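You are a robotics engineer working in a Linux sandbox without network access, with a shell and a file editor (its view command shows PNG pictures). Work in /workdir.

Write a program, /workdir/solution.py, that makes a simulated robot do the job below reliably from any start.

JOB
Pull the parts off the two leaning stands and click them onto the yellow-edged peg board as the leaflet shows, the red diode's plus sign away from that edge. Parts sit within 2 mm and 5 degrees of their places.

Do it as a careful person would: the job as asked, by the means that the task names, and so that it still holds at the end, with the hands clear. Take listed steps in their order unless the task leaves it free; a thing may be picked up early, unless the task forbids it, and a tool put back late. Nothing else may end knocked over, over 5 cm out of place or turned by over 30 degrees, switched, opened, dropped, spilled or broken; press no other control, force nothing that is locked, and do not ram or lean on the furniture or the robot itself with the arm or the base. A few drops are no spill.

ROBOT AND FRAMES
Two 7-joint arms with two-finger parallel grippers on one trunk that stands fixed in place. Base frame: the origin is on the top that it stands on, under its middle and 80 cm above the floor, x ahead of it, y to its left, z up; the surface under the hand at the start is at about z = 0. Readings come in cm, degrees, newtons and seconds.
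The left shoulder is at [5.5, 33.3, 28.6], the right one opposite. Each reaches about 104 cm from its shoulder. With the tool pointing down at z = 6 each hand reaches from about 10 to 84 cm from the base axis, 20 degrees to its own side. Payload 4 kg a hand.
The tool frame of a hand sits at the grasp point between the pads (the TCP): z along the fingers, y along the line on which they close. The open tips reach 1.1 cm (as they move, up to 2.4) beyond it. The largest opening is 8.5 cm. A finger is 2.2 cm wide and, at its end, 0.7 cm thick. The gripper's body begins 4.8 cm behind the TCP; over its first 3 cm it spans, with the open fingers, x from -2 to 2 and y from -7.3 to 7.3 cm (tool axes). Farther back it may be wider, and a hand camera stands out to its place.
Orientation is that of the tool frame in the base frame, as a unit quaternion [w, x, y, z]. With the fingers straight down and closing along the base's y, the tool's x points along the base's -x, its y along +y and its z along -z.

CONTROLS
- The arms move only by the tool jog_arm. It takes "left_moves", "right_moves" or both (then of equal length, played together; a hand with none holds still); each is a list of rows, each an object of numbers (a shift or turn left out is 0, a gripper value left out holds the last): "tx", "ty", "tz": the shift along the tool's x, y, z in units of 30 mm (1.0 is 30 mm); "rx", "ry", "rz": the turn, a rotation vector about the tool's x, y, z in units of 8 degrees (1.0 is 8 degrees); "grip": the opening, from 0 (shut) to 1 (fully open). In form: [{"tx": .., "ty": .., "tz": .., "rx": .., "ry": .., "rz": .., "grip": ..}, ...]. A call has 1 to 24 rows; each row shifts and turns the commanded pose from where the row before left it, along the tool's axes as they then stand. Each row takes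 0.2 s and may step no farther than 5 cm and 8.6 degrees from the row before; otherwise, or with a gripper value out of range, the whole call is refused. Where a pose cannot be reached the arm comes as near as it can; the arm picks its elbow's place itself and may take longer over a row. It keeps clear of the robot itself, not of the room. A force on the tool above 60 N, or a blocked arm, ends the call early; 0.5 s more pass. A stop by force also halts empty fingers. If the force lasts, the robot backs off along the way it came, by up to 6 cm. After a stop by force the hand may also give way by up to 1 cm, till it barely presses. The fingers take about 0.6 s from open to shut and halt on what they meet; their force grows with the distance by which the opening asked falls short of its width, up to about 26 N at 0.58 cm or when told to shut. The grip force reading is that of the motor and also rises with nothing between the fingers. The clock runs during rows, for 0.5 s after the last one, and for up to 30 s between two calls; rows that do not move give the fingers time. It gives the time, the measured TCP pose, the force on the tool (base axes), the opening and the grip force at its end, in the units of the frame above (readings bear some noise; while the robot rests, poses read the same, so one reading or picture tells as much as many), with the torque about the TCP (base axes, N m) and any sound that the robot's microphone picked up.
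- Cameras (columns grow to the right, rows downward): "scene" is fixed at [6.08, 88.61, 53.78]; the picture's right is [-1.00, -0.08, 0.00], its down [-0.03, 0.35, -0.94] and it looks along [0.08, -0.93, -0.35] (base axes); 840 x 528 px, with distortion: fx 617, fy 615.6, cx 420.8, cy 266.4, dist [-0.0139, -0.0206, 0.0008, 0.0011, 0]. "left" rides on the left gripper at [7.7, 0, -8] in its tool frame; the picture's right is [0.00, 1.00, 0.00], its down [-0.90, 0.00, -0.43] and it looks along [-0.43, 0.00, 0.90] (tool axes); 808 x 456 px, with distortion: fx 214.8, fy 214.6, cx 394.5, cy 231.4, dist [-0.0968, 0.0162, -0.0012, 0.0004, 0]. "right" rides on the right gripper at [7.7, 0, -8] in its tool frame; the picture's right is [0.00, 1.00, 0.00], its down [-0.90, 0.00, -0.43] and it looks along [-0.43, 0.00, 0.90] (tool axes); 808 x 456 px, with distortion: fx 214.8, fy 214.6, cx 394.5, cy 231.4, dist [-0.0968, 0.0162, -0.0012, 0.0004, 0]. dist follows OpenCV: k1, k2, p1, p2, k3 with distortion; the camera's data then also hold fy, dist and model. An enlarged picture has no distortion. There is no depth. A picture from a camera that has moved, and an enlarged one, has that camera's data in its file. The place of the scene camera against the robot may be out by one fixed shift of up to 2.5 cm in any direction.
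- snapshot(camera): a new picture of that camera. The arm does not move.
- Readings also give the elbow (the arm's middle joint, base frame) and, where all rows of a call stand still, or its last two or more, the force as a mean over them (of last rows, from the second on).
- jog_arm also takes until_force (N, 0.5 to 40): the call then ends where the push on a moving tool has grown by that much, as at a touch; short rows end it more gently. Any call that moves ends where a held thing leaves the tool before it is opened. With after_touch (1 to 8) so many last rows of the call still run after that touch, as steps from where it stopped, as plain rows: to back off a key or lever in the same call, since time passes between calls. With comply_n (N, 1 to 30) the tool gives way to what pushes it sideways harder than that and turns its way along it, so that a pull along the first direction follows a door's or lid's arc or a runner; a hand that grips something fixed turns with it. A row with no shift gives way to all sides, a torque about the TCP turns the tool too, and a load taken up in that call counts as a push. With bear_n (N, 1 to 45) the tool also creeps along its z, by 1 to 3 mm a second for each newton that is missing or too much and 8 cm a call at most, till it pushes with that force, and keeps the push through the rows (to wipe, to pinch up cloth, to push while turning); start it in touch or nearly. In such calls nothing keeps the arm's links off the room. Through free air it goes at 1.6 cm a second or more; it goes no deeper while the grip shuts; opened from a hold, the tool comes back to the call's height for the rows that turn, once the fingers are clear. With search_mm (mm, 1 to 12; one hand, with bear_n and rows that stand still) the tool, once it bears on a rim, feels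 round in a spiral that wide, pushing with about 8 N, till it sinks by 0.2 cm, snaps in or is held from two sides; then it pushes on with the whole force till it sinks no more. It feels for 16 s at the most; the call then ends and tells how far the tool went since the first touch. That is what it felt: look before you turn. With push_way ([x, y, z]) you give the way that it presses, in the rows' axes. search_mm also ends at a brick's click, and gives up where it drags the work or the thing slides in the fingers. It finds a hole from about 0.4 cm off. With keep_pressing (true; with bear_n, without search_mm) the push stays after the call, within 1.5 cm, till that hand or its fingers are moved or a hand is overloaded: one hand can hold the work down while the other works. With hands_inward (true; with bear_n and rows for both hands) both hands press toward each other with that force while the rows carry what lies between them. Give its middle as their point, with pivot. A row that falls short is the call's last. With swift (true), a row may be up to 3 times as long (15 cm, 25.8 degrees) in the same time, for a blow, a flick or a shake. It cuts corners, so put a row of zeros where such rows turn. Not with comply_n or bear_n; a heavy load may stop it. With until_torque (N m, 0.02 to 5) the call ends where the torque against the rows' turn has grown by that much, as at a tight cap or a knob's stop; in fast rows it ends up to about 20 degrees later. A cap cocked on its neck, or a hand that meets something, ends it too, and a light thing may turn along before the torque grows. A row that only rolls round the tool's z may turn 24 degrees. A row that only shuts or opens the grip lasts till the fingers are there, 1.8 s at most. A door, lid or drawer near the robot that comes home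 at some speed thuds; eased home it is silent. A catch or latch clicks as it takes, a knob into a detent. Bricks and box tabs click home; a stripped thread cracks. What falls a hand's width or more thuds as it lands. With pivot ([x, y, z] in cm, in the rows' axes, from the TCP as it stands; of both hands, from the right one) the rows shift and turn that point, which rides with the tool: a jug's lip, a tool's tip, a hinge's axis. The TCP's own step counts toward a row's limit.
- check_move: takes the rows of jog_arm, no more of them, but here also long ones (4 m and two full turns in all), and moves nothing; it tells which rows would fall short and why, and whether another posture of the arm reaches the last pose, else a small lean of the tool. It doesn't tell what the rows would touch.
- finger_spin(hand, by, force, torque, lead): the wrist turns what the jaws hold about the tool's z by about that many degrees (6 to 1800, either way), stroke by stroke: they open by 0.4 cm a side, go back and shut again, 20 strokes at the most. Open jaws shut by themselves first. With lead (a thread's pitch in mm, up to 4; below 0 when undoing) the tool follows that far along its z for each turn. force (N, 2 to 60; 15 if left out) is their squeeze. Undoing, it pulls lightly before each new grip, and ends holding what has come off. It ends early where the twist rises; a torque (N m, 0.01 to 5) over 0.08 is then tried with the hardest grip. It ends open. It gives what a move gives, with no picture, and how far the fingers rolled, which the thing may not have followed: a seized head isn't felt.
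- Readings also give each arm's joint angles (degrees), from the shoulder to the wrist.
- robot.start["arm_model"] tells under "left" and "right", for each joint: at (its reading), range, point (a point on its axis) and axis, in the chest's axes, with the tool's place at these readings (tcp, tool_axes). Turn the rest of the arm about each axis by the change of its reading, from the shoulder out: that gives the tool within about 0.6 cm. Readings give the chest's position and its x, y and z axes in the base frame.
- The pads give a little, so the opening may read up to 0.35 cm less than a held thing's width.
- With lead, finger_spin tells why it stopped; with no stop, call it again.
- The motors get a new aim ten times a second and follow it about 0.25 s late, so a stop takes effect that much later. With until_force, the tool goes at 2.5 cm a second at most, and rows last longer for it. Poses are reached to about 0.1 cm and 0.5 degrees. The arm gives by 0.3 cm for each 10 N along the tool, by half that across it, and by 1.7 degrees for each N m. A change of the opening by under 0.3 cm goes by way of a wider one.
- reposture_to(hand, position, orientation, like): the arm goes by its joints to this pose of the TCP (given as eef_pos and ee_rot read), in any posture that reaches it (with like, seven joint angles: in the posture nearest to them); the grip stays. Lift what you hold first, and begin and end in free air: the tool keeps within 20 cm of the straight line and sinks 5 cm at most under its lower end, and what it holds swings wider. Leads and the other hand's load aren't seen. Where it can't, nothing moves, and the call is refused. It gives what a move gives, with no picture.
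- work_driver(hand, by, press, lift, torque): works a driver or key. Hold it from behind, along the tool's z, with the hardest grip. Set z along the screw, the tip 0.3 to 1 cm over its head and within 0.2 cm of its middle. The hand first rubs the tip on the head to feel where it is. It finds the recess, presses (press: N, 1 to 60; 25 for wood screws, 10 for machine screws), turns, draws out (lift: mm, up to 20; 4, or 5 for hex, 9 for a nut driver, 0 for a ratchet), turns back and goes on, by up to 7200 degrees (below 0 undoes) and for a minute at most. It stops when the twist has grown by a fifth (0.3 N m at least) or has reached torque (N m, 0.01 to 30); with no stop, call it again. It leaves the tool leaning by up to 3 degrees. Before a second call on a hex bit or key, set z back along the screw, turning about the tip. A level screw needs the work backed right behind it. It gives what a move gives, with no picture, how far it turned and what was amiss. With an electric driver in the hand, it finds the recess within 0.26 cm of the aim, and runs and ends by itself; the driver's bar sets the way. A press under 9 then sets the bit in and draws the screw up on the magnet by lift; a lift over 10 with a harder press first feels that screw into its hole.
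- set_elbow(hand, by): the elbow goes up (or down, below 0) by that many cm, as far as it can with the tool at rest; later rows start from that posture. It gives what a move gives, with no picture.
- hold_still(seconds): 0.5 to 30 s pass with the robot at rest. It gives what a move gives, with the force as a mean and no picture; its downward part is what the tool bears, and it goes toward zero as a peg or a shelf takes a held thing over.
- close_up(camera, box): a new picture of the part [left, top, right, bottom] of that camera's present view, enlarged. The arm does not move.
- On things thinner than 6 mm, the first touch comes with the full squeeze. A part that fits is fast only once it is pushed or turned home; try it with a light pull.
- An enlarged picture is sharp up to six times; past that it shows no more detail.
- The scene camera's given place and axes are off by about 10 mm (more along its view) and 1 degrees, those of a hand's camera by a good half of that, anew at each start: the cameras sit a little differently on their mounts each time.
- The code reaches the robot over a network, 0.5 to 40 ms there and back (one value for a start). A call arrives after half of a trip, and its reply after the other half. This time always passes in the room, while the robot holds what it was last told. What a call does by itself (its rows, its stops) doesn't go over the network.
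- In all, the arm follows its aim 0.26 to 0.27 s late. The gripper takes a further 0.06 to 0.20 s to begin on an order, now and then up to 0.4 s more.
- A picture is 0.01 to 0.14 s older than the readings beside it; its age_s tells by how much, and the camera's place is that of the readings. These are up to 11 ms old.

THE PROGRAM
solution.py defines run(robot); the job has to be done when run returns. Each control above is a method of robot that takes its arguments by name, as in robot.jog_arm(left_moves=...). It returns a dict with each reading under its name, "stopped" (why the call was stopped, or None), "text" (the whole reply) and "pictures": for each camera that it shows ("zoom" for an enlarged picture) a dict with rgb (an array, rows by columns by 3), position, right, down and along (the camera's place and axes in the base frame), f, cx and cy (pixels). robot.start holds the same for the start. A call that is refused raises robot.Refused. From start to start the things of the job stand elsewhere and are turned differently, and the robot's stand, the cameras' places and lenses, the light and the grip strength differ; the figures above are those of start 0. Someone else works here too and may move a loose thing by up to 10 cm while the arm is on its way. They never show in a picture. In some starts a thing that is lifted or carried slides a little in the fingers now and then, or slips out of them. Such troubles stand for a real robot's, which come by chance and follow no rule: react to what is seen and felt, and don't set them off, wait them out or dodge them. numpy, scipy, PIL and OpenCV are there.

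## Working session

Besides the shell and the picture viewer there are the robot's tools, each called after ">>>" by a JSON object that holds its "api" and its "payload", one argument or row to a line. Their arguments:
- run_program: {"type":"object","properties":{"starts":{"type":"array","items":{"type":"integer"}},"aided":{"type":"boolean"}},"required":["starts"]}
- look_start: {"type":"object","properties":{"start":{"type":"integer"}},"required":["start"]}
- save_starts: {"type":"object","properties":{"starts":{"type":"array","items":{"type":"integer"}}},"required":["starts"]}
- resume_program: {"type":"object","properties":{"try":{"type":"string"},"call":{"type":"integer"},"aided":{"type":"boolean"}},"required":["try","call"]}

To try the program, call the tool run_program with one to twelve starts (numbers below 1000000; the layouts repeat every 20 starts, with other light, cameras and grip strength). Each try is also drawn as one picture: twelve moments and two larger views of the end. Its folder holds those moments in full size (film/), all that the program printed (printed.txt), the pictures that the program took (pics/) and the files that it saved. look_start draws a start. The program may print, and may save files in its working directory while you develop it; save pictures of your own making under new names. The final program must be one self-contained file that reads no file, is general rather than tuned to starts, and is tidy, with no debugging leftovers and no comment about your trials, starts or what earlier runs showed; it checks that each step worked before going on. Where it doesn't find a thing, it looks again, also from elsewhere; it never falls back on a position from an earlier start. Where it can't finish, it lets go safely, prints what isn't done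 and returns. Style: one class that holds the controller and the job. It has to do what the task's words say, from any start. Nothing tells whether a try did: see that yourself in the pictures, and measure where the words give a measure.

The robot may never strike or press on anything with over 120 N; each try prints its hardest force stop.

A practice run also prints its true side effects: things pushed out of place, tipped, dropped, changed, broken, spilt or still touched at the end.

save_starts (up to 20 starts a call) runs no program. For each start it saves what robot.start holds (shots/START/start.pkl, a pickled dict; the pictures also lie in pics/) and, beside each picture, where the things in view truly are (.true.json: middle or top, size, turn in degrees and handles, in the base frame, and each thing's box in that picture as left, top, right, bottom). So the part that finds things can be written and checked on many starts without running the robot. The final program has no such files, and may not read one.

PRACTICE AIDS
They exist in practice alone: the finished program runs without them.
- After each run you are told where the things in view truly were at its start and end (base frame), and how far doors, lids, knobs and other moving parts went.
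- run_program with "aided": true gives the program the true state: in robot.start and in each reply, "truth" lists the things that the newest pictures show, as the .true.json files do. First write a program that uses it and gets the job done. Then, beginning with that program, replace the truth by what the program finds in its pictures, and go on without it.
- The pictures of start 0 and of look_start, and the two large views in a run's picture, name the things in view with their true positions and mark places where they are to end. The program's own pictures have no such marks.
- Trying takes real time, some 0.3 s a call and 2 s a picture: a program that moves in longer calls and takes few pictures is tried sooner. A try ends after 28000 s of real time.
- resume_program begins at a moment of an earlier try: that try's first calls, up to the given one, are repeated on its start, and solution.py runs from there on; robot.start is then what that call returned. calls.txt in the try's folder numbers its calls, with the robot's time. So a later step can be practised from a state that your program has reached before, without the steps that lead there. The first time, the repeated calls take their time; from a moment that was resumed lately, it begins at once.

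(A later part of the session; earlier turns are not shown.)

>>> {"api": "run_program", "payload": {
  "starts": [13,6]
}}

```text
start 13: the program ran to its end; ended at 617 s after 422 calls; force stops 0; side effects: pc low is still touched; picture: runs/022_start13/film.png
truly, at the start (base frame, cm): yellow-edged peg board middle [31.2, 8.0, 0.8], turned -84.0 degrees; supply block middle [28.8, 33.3, 5.4], turned -93.0 degrees; fuse card middle [28.9, 23.4, 4.8], turned -3.0 degrees; sounder card middle [40.4, 34.2, 13.5], turned -3.0 degrees; resistor card middle [40.1, 28.6, 13.5], turned -3.0 degrees; long link middle [34.0, -7.3, 6.5], turned -2.0 degrees; medium link middle [42.8, -7.5, 13.4], turned -2.0 degrees; diode card middle [39.9, 23.0, 13.5], turned -3.0 degrees; long link middle [33.8, -12.8, 6.5], turned -2.0 degrees; medium link middle [42.6, -13.1, 13.4], turned -2.0 degrees; medium link middle [31.5, -18.4, 4.8], turned -2.0 degrees; medium link middle [42.5, -18.7, 13.4], turned -2.0 degrees; short link middle [34.5, 26.0, 9.1], turned -3.0 degrees; short link middle [37.0, -18.5, 9.1], turned -2.0 degrees; link stand middle [37.5, -13.0, 7.8], turned -92.0 degrees; three-stud link middle [52.5, 43.0, 0.9], turned -93.0 degrees
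truly, at the end (base frame, cm): yellow-edged peg board middle [31.1, 8.0, 0.8], turned -84.0 degrees; supply block middle [25.2, 14.4, 2.5], turned -85.0 degrees; fuse card middle [23.4, 4.4, 1.7], turned -84.0 degrees; sounder card middle [31.7, 5.2, 1.8], turned 6.0 degrees; resistor card middle [26.7, -0.9, 1.8], turned 5.0 degrees; long link middle [39.8, 8.9, 1.7], turned -84.0 degrees; medium link middle [37.8, 0.2, 1.7], turned -174.0 degrees; diode card middle [32.3, -0.3, 2.5], turned -174.0 degrees; long link middle [33.7, 13.9, 2.4], turned -174.0 degrees; medium link middle [22.8, 10.0, 2.4], turned -84.0 degrees; medium link middle [37.0, 5.7, 4.2], turned -175.0 degrees; medium link middle [42.5, -18.7, 13.4], turned -2.0 degrees; short link middle [34.5, 26.0, 9.1], turned -3.0 degrees; short link middle [37.0, -18.6, 9.1], turned -2.0 degrees; link stand middle [37.5, -13.0, 7.8], turned -92.0 degrees; module stand middle [35.0, 28.8, 7.8], turned -93.0 degrees
truly, parts that move: fan switch slides from 0 (shut) to 6 (open) mm: 0 at the start, 0 to 0 on the way, 0 at the end; speed knob turns from 0 (shut) to 180 (open) degrees: -0 at the start, -0 to -0 on the way, -0 at the end
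    def MAIN(d): d.build()
                 ~~~~~~~^^
  File "solution.py", line 1063, in build
    self.do_step(step)
    ~~~~~~~~~~~~^^^^^^
  File "solution.py", line 1057, in do_step
    return self.press_on(step)
           ~~~~~~~~~~~~~^^^^^^
  File "solution.py", line 1050, in press_on
    raise RuntimeError(f"the {step[0]} does not click on")
RuntimeError: the medium link does not click on

start 6: the program ran to its end; ended at 385 s after 271 calls; force stops 0; side effects: pc high is still touched; picture: runs/022_start6/film.png
truly, at the start (base frame, cm): yellow-edged peg board middle [30.4, 5.9, 0.8], turned -87.0 degrees; supply block middle [29.9, 31.5, 5.4], turned -97.0 degrees; fuse card middle [29.2, 21.7, 4.8], turned -7.0 degrees; sounder card middle [41.5, 31.5, 13.5], turned -7.0 degrees; resistor card middle [40.8, 26.0, 13.5], turned -7.0 degrees; long link middle [28.8, -9.3, 6.5], turned 3.0 degrees; medium link middle [37.6, -8.9, 13.4], turned 3.0 degrees; diode card middle [40.2, 20.4, 13.5], turned -7.0 degrees; long link middle [29.1, -14.9, 6.5], turned 3.0 degrees; medium link middle [37.9, -14.5, 13.4], turned 3.0 degrees; medium link middle [27.1, -20.6, 4.8], turned 3.0 degrees; medium link middle [38.1, -20.1, 13.4], turned 3.0 degrees; short link middle [35.0, 23.8, 9.1], turned -7.0 degrees; short link middle [32.6, -20.4, 9.1], turned 3.0 degrees; module stand middle [35.7, 26.6, 7.8], turned -97.0 degrees; link stand middle [32.7, -14.7, 7.8], turned -87.0 degrees
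truly, at the end (base frame, cm): yellow-edged peg board middle [30.4, 5.9, 0.8], turned -87.0 degrees; supply block middle [24.8, 12.6, 2.5], turned -87.0 degrees; fuse card middle [22.5, 2.7, 1.7], turned -87.0 degrees; sounder card middle [30.9, 3.1, 1.8], turned 4.0 degrees; resistor card middle [25.7, -2.8, 1.8], turned 3.0 degrees; long link middle [28.8, -9.4, 6.5], turned 3.0 degrees; medium link middle [37.6, -8.9, 13.4], turned 3.0 degrees; diode card middle [40.2, 20.4, 13.5], turned -7.0 degrees; long link middle [39.2, 6.4, 1.7], turned 93.0 degrees; medium link middle [37.9, -14.5, 13.4], turned 3.0 degrees; medium link middle [27.1, -20.7, 4.8], turned 3.0 degrees; medium link middle [37.1, -2.0, 3.6], turned 3.0 degrees; short link middle [35.0, 23.8, 9.1], turned -7.0 degrees; short link middle [32.7, -20.4, 9.1], turned 3.0 degrees; link stand middle [32.8, -14.8, 7.8], turned -87.0 degrees; power lead middle [35.5, -25.0, 1.0]
truly, parts that move: fan switch slides from 0 (shut) to 6 (open) mm: 0 at the start, 0 to 0 on the way, 0 at the end; speed knob turns from 0 (shut) to 180 (open) degrees: -0 at the start, -0 to -0 on the way, -0 at the end
    def MAIN(d): d.build()
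                 ~~~~~~~^^
  File "solution.py", line 1063, in build
    self.do_step(step)
    ~~~~~~~~~~~~^^^^^^
  File "solution.py", line 1057, in do_step
    return self.press_on(step)
           ~~~~~~~~~~~~~^^^^^^
  File "solution.py", line 1050, in press_on
    raise RuntimeError(f"the {step[0]} does not click on")
RuntimeError: the medium link does not click on
```

```bash
cd /workdir; tail -3 f0.txt; tail -2 f1.txt; grep -v "follow.*\] \[" runs/022_start13/log.txt | cut -c1-200 | head -70
```

```text
7 sup:r24=26 fus:r12=64>T(42,4) fus:l12=12 sou:r0=10 res:r0=3 lon:r0=6 med:r0=5 med:l0=6 lon:l0=4 dio:r0=6 med:l0=7 med:l0=2 sho:l0=2 sho:rL-12=40 high 18 59s
8 sup:rL24=35 fus:r0=4 sou:r0=2 (nf) HUB! res:rL-12=34 (nf) HUB! lon:r0=5 med:r24=16 med:l0=5 lon:l0=1 dio:rL36=48 med:r0=6 med:l0=5 sho:l0=3 sho:r0=10 high 32 92s
9 sup:r-42=122>T(17,0) sup:rL0=23 fus:r0=1 (nf) sou:r24=21 res:r24=83>T(15,15) res:rL0=16 lon:l0=5 med:lL0=21 med:l0=3 lon:l0=2 dio:rL-12=39 med:r0=4 med:l0=6 sho:l0=5 sho:r24=25 high 23 91s
18 sup:rL46=62 fus:r24=24 sou:r12=15 res:r12=12 lon:l0=5 med:lL-12=33 med:l0=3 lon:l0=2 dio:r12o=38 med:l0=5 med:l12=9 sho:l-12=18 sho:r12=13 high 21 46s
19 sup:rL24=31 fus:r0=1 sou:r0=3 res:rL-12=32 lon:r0=5 med:r0=5 med:l0=7 lon:l0=2 dio:rL-12=41 med:l0=5 med:l0=2 sho:l0=1 sho:r0=6 high 26 80s
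[39 54 l] mount [-0.22 -0.03  0.61 -0.32 -0.53 -0.12] [ 31.39   7.95   1.11 -84.74  -0.     0.05]
[76 118 r] mount [-0.44  0.38  0.28  0.5   0.22  0.25] [ 31.4    8.09   1.1  -84.48  -0.06   0.02]
[76 118 r] plan ('supply', 0.5, 1, 0, 90) 20 right [-0.17  0.   -2.59  0.   24.    0.  ] [ 29.51  33.14   4.4   -3.01 -37.78   0.13] 
[82 129 r] check supply [ 0.    0.03  0.01 -0.04 -0.1   0.22] 1.0
[87 135 r] at [ 0.06  0.02  0.15 -0.   -0.38  0.16]
[88 137 r] closed 4.66 4.74 [-0.8, 0.2, -0.2]
[98 150 r] refit False [ 0.  0. -0. -0. -0.  0.]
[98 150 r] grip [ 0.04  0.04 -0.03  0.31 -2.03 -0.13] 0.99
[102 153 r] settled [ 0.05  0.02  0.75 -0.01 -0.02  0.25]
[103 156 r]   jog_arm ['heard: snap', 'stopped in row 10 (right hand): the force on the tool changed by as much as was asked; the commanded pose now lies on th']
[103 156 r] pressed [-0.03  0.    0.04  0.27 -0.15 -0.05] [-0.2, -0.5, 0.4] 1
[108 160 r] check supply [-0.02  0.03  0.   -0.03 -0.11 -0.17] 1.0
[108 160 r] plan ('fuse', 4, 0, 0, 0) 8 right [-0.18  0.   -2.78  0.   12.    0.  ] [ 29.07  23.46   4.42  -2.62 -37.89   0.13] 
[114 169 r] check fuse [ 0.01 -0.02  0.02  0.   -0.12  0.07] 1.0
[120 176 r] at [ 0.11  0.01  0.15 -0.02  0.12 -0.23]
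[121 177 r] closed 2.1 2.06 [-0.6, -2.0, 1.3]
[131 189 r] refit True [ 0.01 -0.01  0.06 -0.01  0.09  0.08]
[131 189 r] grip [ 0.12  0.02  0.05  0.28 -1.04  0.11] 1.0
[132 191 r] settled [-0.03 -0.02  0.71 -0.1  -0.27  0.07]
[133 193 r]   jog_arm ['heard: snap', 'stopped in row 10 (right hand): the force on the tool changed by as much as was asked; the commanded pose now lies on th']
[133 193 r] pressed [-0.04  0.09  0.03 -0.1  -0.27  0.07] [-0.3, 0.8, 0.1] 1
[138 198 r] check fuse [-0.01 -0.02  0.02  0.01 -0.19  0.21] 1.0
[138 198 r] plan ('sounder', 4, 3, 0, 90) 7 right [   0.     0.    -2.6   -0.    -0.  -180. ] [ 40.63  34.15  13.01  -2.76 -37.91  -0.01] 
[144 210 r] check sounder [ 0.01 -0.02 -0.01  0.03  0.19 -0.1 ] 0.99
[149 216 r] at [ 0.01  0.05  0.02 -0.18 -0.26  0.33]
[150 217 r] closed 2.07 2.06 [0.0, -0.2, 0.4]
[160 232 r] refit True [ 0.    0.01  0.04 -0.22 -0.03  0.07]
[160 232 r] grip [ 0.1  -0.02 -0.01  0.28  0.35 -0.24] 0.98
[162 235 r] settled [-0.04  0.05  0.69  0.2   0.14  0.18]
[163 237 r]   jog_arm ['heard: snap']
[163 237 r] pressed [ 0.1  -0.09 -0.08  0.1   0.38  0.06] [0.2, -3.7, 7.3] 1
[168 242 r] check sounder [-0.01  0.   -0.    0.02  0.15  0.26] 1.0
[168 242 r] plan ('resistor', 6, 1, 0, 90) 3 right [   0.     0.    -2.6   -0.    -0.  -180. ] [ 40.35  28.62  13.09  -2.59 -37.79  -0.22] 
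[174 253 r] check resistor [ 0.02 -0.03 -0.    0.02  0.25 -0.12] 1.0
[179 259 r] at [-0.01  0.05  0.07  0.    0.17 -0.04]
[180 260 r] closed 2.06 2.06 [-1.0, 0.1, -0.4]
[190 272 r] refit False [ 0.  0.  0.  0. -0. -0.]
[190 272 r] grip [ 0.14 -0.02 -0.05  0.19  0.56 -0.17] 1.0
[191 274 r] settled [ 0.01  0.05  0.68 -0.14  0.09 -0.27]
[192 276 r]   jog_arm ['stopped in row 8 (right hand): the force on the tool changed by as much as was asked; the commanded pose now lies on the']
[192 276 r] pressed [-0.05  0.03  0.36 -0.23  0.44 -0.16] [0.6, 0.6, 1.1] 0
[196 278 r] refit False [ 0.  0.  0.  0. -0. -0.]
[196 278 r] grip [ 0.14 -0.02 -0.06 -0.05  0.5  -0.17] 1.0
[197 279 r] settled [-0.03  0.03  0.69  0.07 -0.22  0.3 ]
[198 282 r]   jog_arm ['heard: snap', 'stopped in row 10 (right hand): the force on the tool changed by as much as was asked; the commanded pose now lies on th']
[198 282 r] pressed [ 0.12 -0.1   0.03 -0.14  0.14 -0.27] [1.8, 0.1, 0.8] 1
[203 287 r] check resistor [ 0.01  0.01 -0.    0.01  0.12 -0.12] 1.0
[203 287 r] plan ('long link', 3, 6, 0, 0) 5 right [ 0.    0.   -2.62  0.    0.    0.  ] [ 34.26  -7.36   6.12  -2.18 -38.06   0.27] 
[209 299 r] check long link [ 0.    0.    0.01 -0.1  -0.17 -0.06] 0.96
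[215 306 r] at [ 0.03 -0.04  0.03  0.05  0.05  0.05]
[216 307 r] closed 1.4 1.38 [0.6, -0.1, 1.2]
[226 319 r] refit True [-0.02  0.02  0.03 -0.01  0.01 -0.09]
[226 319 r] grip [ 0.07  0.02 -0.14  0.29 -0.77 -0.07] 0.89
[227 321 r] settled [ 0.02  0.01  0.68 -0.03 -0.02  0.  ]
[228 323 r]   jog_arm ['heard: snap']
[228 323 r] pressed [ 0.01  0.08 -0.09  0.21 -0.11  0.  ] [1.2, -1.4, 5.2] 1
[233 329 r] check long link [-0.02  0.01 -0.02  0.   -0.08  0.07] 0.96
[233 329 r] plan ('medium link', 6, 5, 0, 90) 8 right [-0.18  0.   -2.79  0.   12.    0.  ] [ 43.    -7.52  13.    -1.78 -37.81  -0.01] 
[239 339 r] check medium link [ 0.    0.    0.02  0.02 -0.11 -0.02] 0.99
[244 345 r] at [ 0.05 -0.04 -0.11 -0.05 -0.04  0.4 ]
[245 346 r] closed 1.4 1.38 [-0.2, 0.8, -0.3]
[255 360 r] refit False [0. 0. 0. 0. 0. 0.]
[255 360 r] grip [ 0.06  0.01 -0.22  0.2  -0.54  0.34] 0.94
[256 362 r] settled [-0.05  0.01  0.75  0.12  0.15  0.22]
[257 364 r]   jog_arm ['heard: snap', 'stopped in row 10 (right hand): the force on the tool changed by as much as was asked; the commanded pose now lies on th']
[257 364 r] pressed [-0.13  0.12  0.01  0.12  0.27  0.22] [3.6, 0.8, 0.4] 1
[262 369 r] check medium link [-0.   -0.01 -0.01  0.01  0.02  0.28] 0.99
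[262 369 r] plan ('medium link', 2, 0, 1, 0) 4 right [ 0.    0.   -2.62  0.    0.    0.  ] [ 42.81 -13.08  13.05  -1.79 -37.86  -0.12] 
[268 383 r] check medium link [ 0.01  0.    0.    0.01 -0.03 -0.06] 0.96
[273 389 r] at [-0.01 -0.02 -0.06  0.    0.14  0.07]
```

```bash
cd /workdir && ls && wc -l src/*.py && cat build.sh && cat src/a_geo.py
```

```text
base.py
build.sh
cal0.py
cal1.py
dev.py
devlib.py
f0.txt
f1.txt
feas.py
feas2.py
geo.pkl
geo1.py
geo2.py
kin.py
mont.py
off.py
pics
runs
shots
solution.py
src
start0
t1.py
t2.py
t3.py
t4.py
t5.py
truth.py
util.py
v
  423 src/a_geo.py
  111 src/b_arm.py
  530 src/c_class.py
   49 src/x_dev.py
 1113 total
#!/bin/bash
cd /workdir
cat src/[a-w]_*.py src/x_dev.py > solution.py
echo "def MAIN(d): ${1:-d.build()}" >> solution.py
python -c "import ast;ast.parse(open('/workdir/solution.py').read())"
"""Builds the leaflet's press-stud circuit on the yellow-edged peg board.

Lengths are in cm and poses are 4 x 4 matrices.  A peg plate (the board or a
stand) has its origin amid its pegs, level with the rims of its octagonal holes;
x counts the columns and y the rows.  The board's yellow edge runs before row 0.
A part has its origin amid its underside and x along its length.
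"""
from collections import Counter
from itertools import chain, islice, product
from types import SimpleNamespace as Record

import cv2
import numpy as np
from scipy.ndimage import gaussian_filter1d
from scipy.spatial.transform import Rotation

PITCH = 2.8  # from peg to peg
THICK = 0.65  # a part's body, and so one level of the circuit
SEAT = 0.11  # a plate's top, over the rims of its holes
BOARD_HEIGHT, BOARD_HOLES = 1.08, (6, 6)
YELLOW_EDGE = 10.55  # from the board's origin
STAND_HEIGHT, STAND_HOLES, STAND_TILT = 8.6, (4, 7), 38
LEAFLET_TILT = 62

# The leaflet's steps: kind, column, row, level, heading.  The diode's plus sign is at its -x end.
CIRCUIT = [
    ("supply", 0.5, 1, 0, 90), ("fuse", 4, 0, 0, 0), ("sounder", 4, 3, 0, 90),
    ("resistor", 6, 1, 0, 90), ("long link", 3, 6, 0, 0), ("medium link", 6, 5, 0, 90),
    ("medium link", 2, 0, 1, 0), ("long link", 1, 4, 1, 90), ("diode", 6, 3, 1, -90),
    ("medium link", 4, 5, 1, 90), ("medium link", 4, 1, 1, 90),
    ("short link", 5.5, 6, 1, 0), ("short link", 5.5, 0, 1, 0),
]

HANDS = ("left", "right")
UP = np.array([0.0, 0.0, 1.0])
DOWN = np.diag([-1.0, 1.0, -1.0, 1.0])  # the fingers straight down, the camera on the -x side
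FULL_OPENING = 8.5
UPPER_ARM, FOREARM, WRIST_TO_TCP = 42.1, 31.4, 31.0
SWIVELS = np.radians([0, -20, 20, -40, 40])  # of the elbow, from its highest place
TILTS = (0, 12, -12, 24, -24, 36, -36, -42, 46)  # of the hand on a part; above 0 its camera is on the upper side
TIP_GAP = 0.18  # from the lowest corner of a finger to the underside of the part that it holds


# ---------------------------------------------------------------- poses

def unit(v):
    return v / (np.linalg.norm(v, axis=-1, keepdims=True) + 1e-12)


def nudge(v):
    """Poses from shifts and rotation vectors, six numbers each."""
    v = np.array(v, float)
    pose = np.tile(np.eye(4), v.shape[:-1] + (1, 1))
    pose[..., :3, :3] = Rotation.from_rotvec(v[..., 3:]).as_matrix()
    pose[..., :3, 3] = v[..., :3]
    return pose


def shift(x, y, z):
    return nudge([x, y, z, 0, 0, 0])


def turn(axis, degrees):
    return nudge(np.eye(6)[3 + "xyz".index(axis)] * np.radians(degrees))


def offset(a, b):
    """The shift and rotation vector from pose a to pose b, in a's axes."""
    step = np.linalg.inv(a) @ b
    return np.concatenate([step[..., :3, 3], Rotation.from_matrix(step[..., :3, :3]).as_rotvec()], -1)


def transform(pose, points):
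    return np.asarray(points, float) @ np.swapaxes(pose[..., :3, :3], -1, -2) + pose[..., None, :3, 3]


def line(a, b, step, spin=0):
    """Poses from just after a up to b, at most a step or 8 degrees apart; spin adds full turns."""
    move = offset(a, b)
    total = np.linalg.norm(a[:3, :3] @ move[3:] + 2 * np.pi * spin * UP) + 0.5 * abs(spin)
    count = int(max(np.linalg.norm(move[:3]) / step, total / np.radians(7.5))) + 1
    share = np.arange(1, count + 1)[:, None] / count
    poses = a @ nudge(share * move)
    poses[:, :3, :3] = Rotation.from_rotvec(share * 2 * np.pi * spin * UP).as_matrix() @ poses[:, :3, :3]
    return poses


def rows_through(start, poses):
    """The rows of jog_arm that lead from a pose through the given ones."""
    steps = offset(np.concatenate([[start], poses[:-1]]), poses) / np.repeat([3, np.radians(8)], 3)
    return [dict(zip(("tx", "ty", "tz", "rx", "ry", "rz"), step)) for step in steps.tolist()]


def grid(xs, ys, z=0.0):
    x, y = np.meshgrid(xs, ys)
    return np.stack([x, y, np.full(x.shape, z)], -1)


def lattice(columns, rows):
    """A centred lattice of the pegs' pitch."""
    return grid(np.arange(columns) - (columns - 1) / 2, np.arange(rows) - (rows - 1) / 2) * PITCH


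# ---------------------------------------------------------------- the parts

def contour(corners, height, foot):
    """Points along a polygon: x, y, z, the normal that leaves the part's face, and the z of the
    edge that shows when this normal points at the camera (nan if then it is hidden)."""
    corners, points = np.array(corners, float), []
    for a, b in zip(corners, np.roll(corners, -1, 0)):
        count = max(1, round(np.linalg.norm(b - a) / 0.25))
        x, y = unit(b - a)
        points += [[*(a + (b - a) * (i + 0.5) / count), height, y, -x, foot] for i in range(count)]
    return np.array(points)


def disc(x, y, radius=0.41, height=THICK + 0.02):
    angles = np.arange(12) * -np.pi / 6
    return contour(np.c_[x + radius * np.cos(angles), y + radius * np.sin(angles)], height, np.nan)


def make_link(count):
    studs = lattice(count, 1)[0, :, 0]
    end = studs[-1] + 0.68
    side = [(x + dx, y) for x in studs for dx, y in ((-0.8, -0.49), (-0.33, -0.69), (0.33, -0.69), (0.8, -0.49))]
    side = np.array([(-end, -0.3)] + side[1:-1] + [(end, -0.3)])
    edges = [contour(np.r_[side, -side], THICK - 0.04, 0.08)] + [disc(x, 0) for x in studs]
    return Record(half=np.array([end, 0.69]), tone="green", edges=np.concatenate(edges), label=None,
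                  bump=([-end + 0.4, -0.25, 0], [end - 0.4, 0.25, 1.0]), holds=[PITCH] * (count > 2))


def make_card(tone, label, width=1.03, studs=((-PITCH, 0), (PITCH, 0)), marks=(),
              bump=([-0.7, -0.7, 0], [0.7, 0.7, 1.3])):
    inner = width - 0.11
    side = np.array([(-3.7, 0.53 - inner), (-3.16, -inner), (3.16, -inner), (3.7, 0.53 - inner)])
    face = contour(np.r_[side, -side], THICK, THICK)
    face = face[~np.all((face[:, :2] > bump[0][:2]) & (face[:, :2] < np.add(bump[1][:2], 0.3)), axis=1)]
    edges = np.concatenate([face] + [disc(*stud) for stud in studs] + list(marks))
    return Record(half=np.array([3.8, width]), tone=tone, edges=edges, label=label, bump=bump, holds=[2.0])


# half: half length and width; tone: what sets the face off in a picture; label: the middle and
# half size of a printed patch whose like at the other end is blank; bump: what stands up from the
# face; holds: places to grip besides the middle.  Each is looked for before those it might pass for.
KINDS = {
    "supply": make_card("warm", (-2.8, -1.4, 0.5, 0.5), 2.37, [(-2.8, -1.4), (2.8, -1.4), (-2.8, 1.4)],
                        bump=([-2.2, -0.35, 0], [3.5, 2.3, 2.8])),
    "fuse": make_card("warm", (-1.5, -0.3, 0.8, 0.4), marks=[disc(0, 0)]),
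    "diode": make_card("warm", (0.85, 0, 0.3, 0.3)),
    "sounder": make_card("dark", (-2.05, -0.55, 0.35, 0.2), marks=[disc(0, 0, 0.68, THICK + 0.35)]),
    "resistor": make_card("dark", (-1.75, -0.52, 0.6, 0.18)),
    "long link": make_link(5),
    "medium link": make_link(3),
    "short link": make_link(2),
}


def seats(step):
    """The poses on the board that fulfil a step of the circuit."""
    kind, column, row, level, heading = step
    pose = shift((column - 3) * PITCH, (row - 3) * PITCH, SEAT + level * THICK) @ turn("z", heading)
    return [pose] if KINDS[kind].label else [pose, pose @ turn("z", 180)]


# ---------------------------------------------------------------- pictures

def camera_pose(picture):
    pose = shift(*picture["position"])
    pose[:3, :3] = Rotation.from_matrix(np.c_[picture["right"], picture["down"], picture["along"]]).as_matrix()
    return pose


def make_view(picture, mount):
    """A view of a picture; the mount is how the camera sits against its stated place."""
    stated = camera_pose(picture)
    return Record(rgb=picture["rgb"], grey=picture["rgb"].mean(2, dtype=np.float32), dist=picture.get("dist", (0, 0)),
                  f=np.array([picture["f"], picture.get("fy", picture["f"])]),
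                  centre=np.array([picture["cx"], picture["cy"]]) - 0.5, stated=stated, pose=stated @ mount)


def project(view, points):
    local = (points - view.pose[:3, 3]) @ view.pose[:3, :3]
    flat = np.clip(local[..., :2] / np.maximum(local[..., 2:], 1e-3), -50, 50)
    r2 = (flat ** 2).sum(-1, keepdims=True)
    return view.f * flat * (1 + view.dist[0] * r2 + view.dist[1] * r2 ** 2) + view.centre


def sample(view, image, points):
    """The image's values where the view shows a two-dimensional array of points; nan outside."""
    pixels = project(view, points).astype(np.float32)
    return cv2.remap(image, pixels[..., 0], pixels[..., 1], cv2.INTER_LINEAR, borderValue=(np.nan,) * 3)


def rectify(view, image, plane, half, scale):
    """The image as it would look from straight over a plane, at scale pixels to the cm."""
    xs, ys = (np.arange(-round(h * scale), round(h * scale) + 1) / scale for h in half)
    return sample(view, image, transform(plane, grid(xs, ys)))


def toned(view, tone):
    """A channel in which the named colour is high."""
    red, green, blue = cv2.split(view.rgb.astype(np.float32))
    total = red + green + blue + 15
    if tone == "dark":
        return -0.25 * np.log(total)
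    return {"green": green - red, "warm": red - blue, "yellow": np.minimum(red, green) - blue}[tone] / total


def misfit(pose, marks):
    """How far the rays to marks pass from their points on a body at a pose in the camera's axes."""
    local = np.linalg.inv(pose)
    eye, rays = local[:3, 3], marks[:, 5:] @ local[:3, :3].T
    hits = eye + rays * ((marks[:, 2] - eye[2]) / rays[:, 2])[:, None]
    return ((hits - marks[:, :3])[:, :2] * marks[:, 3:5]).sum(1)


def sightings(view, pose, points, normals, seen):
    """Marks for misfit: points of a body, the directions that count, and the rays to where they showed."""
    return np.c_[points, normals, transform(np.linalg.inv(view.pose) @ pose, seen)]


def solve(misses, v, noise, leeway):
    """The values that bring the misses to zero, outliers aside, each held to zero by its leeway."""
    for _ in range(8):
        miss = misses(v)
        slopes = np.array([(misses(v + step) - miss) / 1e-5 for step in np.eye(len(v)) * 1e-5])
        weighted = slopes / (noise ** 2 + miss ** 2)
        v = v - np.linalg.solve(weighted @ slopes.T + np.diag(leeway ** -2), weighted @ miss + v / leeway ** 2)
    return v


def adjust(view, expected, pose, marks, noise, leeway):
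    """The pose that best explains the marks, held to the expected one by a leeway in cm and degrees."""
    base = np.linalg.inv(view.pose) @ expected
    v = solve(lambda v: misfit(base @ nudge(v), marks), offset(expected, pose), noise,
              np.r_[leeway[:3], np.radians(leeway[3:])])
    return expected @ nudge(v), np.abs(misfit(base @ nudge(v), marks))


def find_holes(view, pose, holes, radius):
    """Which of the holes of a plate show within a radius of their places, and where in its plane."""
    scale, size, half = 20, 26, np.abs(holes).max(0)[:2].round() + 4
    x, y, _ = np.abs(np.moveaxis(grid(*[np.arange(-size, size + 1) / scale] * 2), -1, 0))
    rim = np.exp(-((np.maximum(np.maximum(x, y), (x + y) / 2 ** 0.5) - 0.97) / 0.07) ** 2)
    top = np.nan_to_num(rectify(view, view.grey, pose, half, scale))
    lines = np.minimum(cv2.morphologyEx(top, cv2.MORPH_TOPHAT, np.ones((5, 5))), 60)
    match = cv2.matchTemplate(lines, rim.astype(np.float32), cv2.TM_CCOEFF_NORMED)
    reach, found, seen = round(radius * scale), [], []
    for index, hole in enumerate(holes):
        left, upper = np.round((hole[:2] + half) * scale).astype(int) - size - reach
        window = match[upper:upper + 2 * reach + 1, left:left + 2 * reach + 1]
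        _, score, _, (u, v) = cv2.minMaxLoc(window)
        if score > 0.38 and 0 < min(u, v) and max(u, v) < 2 * reach:
            fine = [summit(*window[v, u - 1:u + 2]), summit(*window[v - 1:v + 2, u])]
            found.append(index)
            seen.append([*((np.array([left + u, upper + v]) + size + fine) / scale - half), 0])
    return found, np.array(seen)


def summit(before, middle, after):
    """The place of a parabola's top, from three samples a unit apart."""
    return np.clip((after - before) / (2 * (2 * middle - before - after) + 1e-9), -0.5, 0.5)


def fit_plate(view, expected, shape, radius, leeway):
    """A plate's pose from its holes and the marks that agree with it, or None."""
    pose, holes = expected, lattice(*shape).reshape(-1, 3)
    for reach in (radius, max(0.3, radius / 2), 0.2):
        found, seen = find_holes(view, pose, holes, reach)
        if len(found) < 4:
            return None
        marks = np.concatenate([sightings(view, pose, holes[found], [axis] * len(found), seen) for axis in np.eye(2)])
        pose, misses = adjust(view, expected, pose, marks, reach / 10, leeway)
    good = misses.reshape(2, -1).max(0) < 0.06
    return Record(pose=pose, count=good.sum(), marks=marks[np.tile(good, 2)]) if good.sum() >= 4 else None


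def recentre(view, pose, shape):
    """A plate's pose moved by whole pegs, if that takes in clearly more of the holes in view."""
    wide = lattice(shape[0] + 6, shape[1] + 6)
    present = np.zeros(wide.shape[:2])
    present.flat[find_holes(view, pose, wide.reshape(-1, 3), 0.2)[0]] = 1
    counts = np.lib.stride_tricks.sliding_window_view(present, shape[::-1]).sum((2, 3))
    counts[3, 3] += 1.5
    row, column = np.unravel_index(counts.argmax(), counts.shape)
    return pose @ shift((column - 3) * PITCH, (row - 3) * PITCH, 0)


def find_plate(view, guess, shape):
    """A plate's fit from a rough guess, if most of it shows."""
    loose = (2, 2, 2, 3, 3, 10)
    fit = fit_plate(view, guess, shape, 1.3, loose)
    fit = fit and fit_plate(view, recentre(view, fit.pose, shape), shape, 0.4, loose)
    return fit if fit and fit.count >= 0.33 * np.prod(shape) else None


def fit_mount(seen, board):
    """The camera's mount and the board's pose that explain the marks of several views, and the worst view's miss."""
    level = shift(*board[:2, 3], BOARD_HEIGHT) @ turn("z", np.degrees(np.arctan2(board[1, 0], board[0, 0])))
    leeway = np.array([1, 1, 1, 0.02, 0.02, 0.02, 5, 5, 0.2, 0.01, 0.01, 0.3])

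    def misses(v):
        return [misfit(np.linalg.inv(stated @ nudge(v[:6])) @ level @ nudge(v[6:]), marks) for _, stated, marks in seen]

    v = solve(lambda v: np.concatenate(misses(v)), np.zeros(12), 0.15, leeway)
    return nudge(v[:6]), level @ nudge(v[6:]), max(np.sqrt(np.mean(miss ** 2)) for miss in misses(v))


def board_guesses(view):
    """The poses that the board may have on either side of each long yellow strip in view."""
    scale, half, guesses = 5, np.array([50, 60]), []
    plane = shift(*view.pose[:2, 3], BOARD_HEIGHT)
    yellow = np.nan_to_num(rectify(view, toned(view, "yellow"), plane, half, scale)) > 0.16
    for outline in cv2.findContours(yellow.astype(np.uint8), cv2.RETR_EXTERNAL, cv2.CHAIN_APPROX_NONE)[0]:
        middle, size, angle = cv2.minAreaRect(outline)
        if 13 < max(size) / scale < 24 and min(size) / scale < 3:
            strip = plane @ shift(*(np.array(middle) / scale - half), 0) @ turn("z", angle + 90 * (size[1] > size[0]))
            guesses += [strip @ turn("z", side) @ shift(0, YELLOW_EDGE, 0) for side in (0, 180)]
    return sorted(guesses, key=lambda pose: -pose[0, 3])


def has_yellow_edge(view, board):
    """Whether yellow shows along the board's front, and not along its back."""
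    band = grid(np.arange(-8, 8.1, 0.5), np.arange(-0.6, 0.61, 0.1) - YELLOW_EDGE, SEAT)
    front, back = ((np.nan_to_num(sample(view, toned(view, "yellow"), transform(pose, band))) > 0.16).any(0).mean()
                   for pose in (board, board @ turn("z", 180)))
    return front > back + 0.25


def stand_guesses(view, around, leaflet):
    """Poses before the leaflet at which dark holes and light bars alternate as on a stand, likeliest first."""
    scale, half, border = 3, 24, 12
    shade = cv2.GaussianBlur(toned(view, "dark"), (0, 0), 0.8)
    points = grid(lattice(4, 1)[0, :, 0], lattice(1, 15)[:, 0, 1] / 2)
    slope = shift(0, 0, STAND_HEIGHT) @ turn("x", STAND_TILT)
    layers = [rectify(view, shade, shift(*around[:2], z), [half + border] * 2, scale)
              for z in transform(slope, points[:, 0])[:, 2]]
    headings, side, scores = np.arange(-120, -59, 3), 2 * half * scale + 1, []
    for heading in headings:
        places = np.round((transform(turn("z", heading) @ slope, points)[..., :2] + border) * scale).astype(int)
        dark = np.array([[layer[v:v + side, u:u + side] for u, v in row] for layer, row in zip(layers, places)])
        contrast = dark[1::2] - np.maximum(dark[:-1:2], dark[2::2])
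        scores.append(np.nan_to_num(np.clip(contrast, -0.02, 0.08)).mean((0, 1)))
    ground = grid(*(np.linspace(middle - half, middle + half, side) for middle in around[:2]))
    best = np.where(transform(np.linalg.inv(leaflet), ground)[..., 2] > 3, np.max(scores, 0), -1)
    for _ in range(2):
        u, v = cv2.minMaxLoc(best)[3]
        yield shift(*ground[v, u]) @ turn("z", headings[np.argmax([score[v, u] for score in scores])]) @ slope
        best[np.linalg.norm(ground - ground[v, u], axis=2) < 12] = -1


def find_leaflet(views, board):
    """The leaning plane behind the board on which the views agree best."""
    images = [cv2.GaussianBlur(view.grey, (0, 0), 1) - cv2.GaussianBlur(view.grey, (0, 0), 4) for view in views]
    sheet = grid(np.arange(-22, 22, 0.4), np.arange(0, 22, 0.4))

    def agreement(plane):
        prints = np.nan_to_num([np.tanh(sample(view, image, transform(plane, sheet)) / 15)
                                for view, image in zip(views, images)])
        return (prints.sum(0) ** 2).sum() - (prints ** 2).sum()

    return max((shift(board[0, 3] + distance, board[1, 3], 0) @ turn("z", heading) @ turn("x", LEAFLET_TILT)
                for distance in np.arange(11, 36, 0.5) for heading in np.arange(-111, -68, 3)), key=agreement)


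def visible_edges(view, kind, pose):
    """The points and normals of a part's edges as they show from the camera."""
    edges = kind.edges.copy()
    eye = (np.linalg.inv(pose) @ view.pose)[:3, 3]
    facing = (unit(eye - edges[:, :3])[:, :2] * edges[:, 3:5]).sum(1)
    edges[:, 2] = np.where(facing > 0.3 * np.isnan(edges[:, 5]), edges[:, 5], edges[:, 2])
    edges = edges[~np.isnan(edges[:, 2])]
    return edges[:, :3], np.c_[edges[:, 3:5], np.zeros(len(edges))]


def likeness(view, kind, poses, reach):
    """For each of many poses, the share of a part's edges at which its colour ends within reach."""
    image, (points, normals) = toned(view, kind.tone), visible_edges(view, kind, poses[len(poses) // 2])
    inner, *outer = (sample(view, image, transform(poses, points + normals * depth))
                     for depth in (-reach, *np.arange(0.05 - reach, reach + 0.06, 0.08)[1:]))
    return np.nan_to_num(np.clip((inner - np.min(outer, 0)) / 0.08, 0, 1)).mean(1)


def fit_part(view, kind, expected, leeway, guess=None):
    """A part's pose from its edges, and the share of those in view that agree with it."""
    image, pose = toned(view, kind.tone), expected if guess is None else guess
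    for reach in (0.3, 0.15, 0.1):
        points, normals = visible_edges(view, kind, pose)
        depths = np.arange(-reach - 0.06, reach + 0.061, 0.015)
        profiles = sample(view, image, transform(pose, points[:, None] + normals[:, None] * depths[:, None]))
        shown = ~np.isnan(profiles).any(1)
        drops = -gaussian_filter1d(np.nan_to_num(profiles), 1.5, order=1, mode="nearest")
        at = (drops * np.exp(-0.7 * (depths / reach) ** 2))[:, 1:-1].argmax(1) + 1
        around = [drops[np.arange(len(at)), at + i] for i in (-1, 0, 1)]
        strong = shown & (around[1] > 0.005)
        if strong.sum() < 15:
            return expected, 0.0
        seen = points + normals * (depths[at] + 0.015 * summit(*around))[:, None]
        marks = sightings(view, pose, points, normals[:, :2], seen)[strong]
        pose, misses = adjust(view, expected, pose, marks, max(0.04, reach / 4), leeway)
    return pose, (misses < 0.05).sum() / max(shown.sum(), 0.6 * len(shown))


def spot_part(view, kind, expected, leeway):
    """Like fit_part, for a part that may lie up to twice its leeway from the expected pose, within its plane."""
    steps = [np.arange(-int(2 * most / step), int(2 * most / step) + 1) * step
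             for most, step in zip(np.take(leeway, (0, 1, 5)), (0.25, 0.25, 4))]
    moves = np.array([(x, y, 0, 0, 0, np.radians(angle)) for x, y, angle in product(*steps)])
    poses = expected @ nudge(moves)
    scores = likeness(view, kind, poses, 0.2) - 0.03 * np.linalg.norm(moves * (1, 1, 0, 0, 0, 3), axis=1)
    return fit_part(view, kind, expected, leeway, poses[scores.argmax()])


def read_heading(view, kind, pose):
    """The pose, or the same turned end for end, as the part's printed label tells."""
    if not kind.label:
        return pose
    x, y, length, width = kind.label
    patch = grid(x + np.linspace(-length, length, 25), y + np.linspace(-width, width, 15), THICK)
    image = toned(view, kind.tone)
    return max((pose, pose @ turn("z", 180)), key=lambda p: np.nanstd(sample(view, image, transform(p, patch))))
```

```bash
cd /workdir && cat src/b_arm.py
```

```text
# ---------------------------------------------------------------- the hand and what it may hit

def tip_reach(opening):
    """How far the fingertips stand beyond the TCP."""
    return np.sqrt(5.7 ** 2 - (opening / 2 - 0.58) ** 2) - 3.26


def hand_shape(opening):
    """Balls (x, y, z, radius) that outline the hand; those at the fingers' ends are bare points."""
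    side, tip, knuckle = opening / 2, tip_reach(opening), 5.4 + 0.12 * opening
    quarter = [(1.1, side + y, tip - z, 0) for z in (0, 0.5, 1, 1.6, 2.3) for y in (0, min(0.7 + 0.8 * z, 1.4))]
    quarter += [(0.4, side + 0.7, tip, 0), (0.5, side + 0.7, tip - 3.4, 0.9), (0.6, side + 2.3, tip - 4.8, 1.2),
                (0.9, (knuckle + side + 2.3) / 2, -4.6, 1.3), (1.1, knuckle, -6.7, 1.25), (1, knuckle - 1.3, -8.2, 1.4)]
    body = [(0, 0, z, 4.3) for z in range(-27, -11, 3)] + [(0, 0, -31, 4.9), (-3.3, 0, -9.5, 2.6), (5, 0, -11.5, 1.6)]
    body += [(x, y * sign, z, 2.6) for x, y, z in ((7.9, 1.2, -9.4), (6, 2.8, -15)) for sign in (-1, 1)]
    return np.concatenate([np.array(quarter) * (x, y, 1, 1) for x in (-1, 1) for y in (-1, 1)] + [body])


def part_shape(kind, pose):
    """Bare points that outline a part at a pose."""
    length, width = kind.half - 0.1
    points = [*grid(np.linspace(-length, length, 9), (-width, width)).reshape(-1, 3), *product(*zip(*kind.bump))]
    return np.c_[transform(pose, points), np.zeros(len(points))]


def block(pose, low, high, radius=0):
    """A box between two corners, swollen by a radius."""
    return np.linalg.inv(pose @ shift(*np.add(low, high) / 2)), np.subtract(high, low) / 2, radius


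def rod(a, b, radius):
    pose, way = shift(*a), np.subtract(b, a)
    pose[:3, :3] = Rotation.align_vectors([way], [UP])[0].as_matrix()
    return block(pose, (0, 0, 0), UP * np.linalg.norm(way), radius)


def gaps(poses, shape, solids):
    """For each pose, the least distance from a shape to the solids."""
    inverses, halves, radii = (np.array(column, np.float32) for column in zip(*solids))
    least = [[]]
    for first in range(0, len(poses), 40):
        points = transform(poses[first:first + 40], shape[:, :3]).astype(np.float32)
        over = [np.abs(points @ inverses[:, i, :3].T + inverses[:, i, 3]) - halves[:, i] for i in range(3)]
        outside = np.sqrt(sum(np.maximum(part, 0) ** 2 for part in over))
        distance = np.where(outside > 0, outside, np.maximum.reduce(over)) - radii
        least.append((distance.min(2) - shape[:, 3]).min(1))
    return np.concatenate(least)


def joint_angles(shoulder, poses, swivel=0.0):
    """A Gen3 arm's joint angles in degrees for tool poses, with the elbow swivelled from its highest place."""
    wrist = poses[:, :3, 3] - WRIST_TO_TCP * poses[:, :3, 2] - shoulder
    along, span = unit(wrist), np.linalg.norm(wrist, axis=1, keepdims=True)
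    high = unit(UP - along * along[:, 2:])
    foot = np.minimum((UPPER_ARM ** 2 - FOREARM ** 2 + span ** 2) / (2 * span), UPPER_ARM - 1e-3)
    out = np.cos(swivel) * high + np.sin(swivel) * np.cross(along, high)
    elbow = foot * along + np.sqrt(UPPER_ARM ** 2 - foot ** 2) * out
    links = [np.broadcast_to(UP, wrist.shape), unit(elbow), unit(wrist - elbow), poses[:, :3, 2]]
    bends = [unit(np.cross(a, b)) for a, b in zip(links, links[1:])]
    bends[0] *= np.sign((bends[0] * bends[1]).sum(1, keepdims=True))
    hinges = [np.array([0, 1, 0]), *bends, -poses[:, :3, 1]]
    mirror = np.sign(shoulder[1]) * np.array([-1, 1, 1, 1])

    def angle(a, b, axis):
        return np.degrees(np.arctan2((np.cross(a, b) * axis).sum(1), (a * b).sum(1)))

    angles = np.zeros((len(poses), 7))
    angles[:, ::2] = np.transpose([angle(*triple) for triple in zip(hinges, hinges[1:], links)]) * mirror
    angles[:, 1::2] = np.transpose([angle(*triple) for triple in zip(links, links[1:], bends)])
    return angles


def in_reach(shoulder, poses):
    wrist = poses[:, :3, 3] - WRIST_TO_TCP * poses[:, :3, 2] - shoulder
    span = np.linalg.norm(wrist, axis=1)
    bend = np.min([joint_angles(shoulder, poses, swivel)[:, 5] for swivel in SWIVELS], 0)
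    return (span > 25.3) & (span < 72.5) & (np.hypot(*wrist.T[:2]) > 14) & (bend < 114)


def strain(shoulder, poses):
    """How awkward poses are: near the stops of the wrist and the elbow, or leaning far."""
    angles = joint_angles(shoulder, poses)
    return (angles[:, 6] / 150) ** 4 + ((angles[:, 3] - 88) / 58) ** 4 + 4 * (1 + poses[:, 2, 2]) ** 2


def grasps(kind):
    """The ways to hold a part: the tool's pose on it, the width between the fingers, and a cost."""
    found = []
    for heading, hold, tilt in product((0, 90, 180, 270), (0, *kind.holds, *np.negative(kind.holds)), TILTS):
        lengthwise = heading % 180 > 0
        width = 2 * kind.half[0 if lengthwise else 1]
        if width > FULL_OPENING - 0.7 or lengthwise and hold:
            continue
        slope = np.tan(np.radians(abs(tilt))) + 1e-6
        corner = min(1.1, (1 / slope - slope) / 6)  # so that the patch of contact is centred
        side = np.copysign(1, tilt)
        pose = (turn("z", heading) @ shift(hold + side * corner, 0, TIP_GAP) @ turn("y", tilt) @ DOWN
                @ shift(side * 1.1, 0, -tip_reach(width)))
        found.append(Record(pose=pose, width=width, opening=width + 0.8, lengthwise=lengthwise, tilt=tilt,
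                            cost=max(0.5 * tilt, -1.2 * tilt) + 15 * lengthwise + 25 * (hold != 0)))
    return sorted(found, key=lambda grasp: grasp.cost)


LOW_THINGS = block(np.eye(4), (-200, -200, 0), (200, 200, 3.5))  # the board and its parts, wherever they are
TRAVEL_GAP = 1.5
ASIDE = np.array(sorted(product((0, 3, -3, 7, -7, 12, -12), repeat=2), key=np.linalg.norm))
AHEAD = (30, 15, 0)  # where the search for the board begins
GRASPS = {name: grasps(kind) for name, kind in KINDS.items()}
PULL, HOVER = 1.0, 1.9  # how far a part is drawn off its pegs; how high it waits over its seat
REGRIP_COST = 45
```

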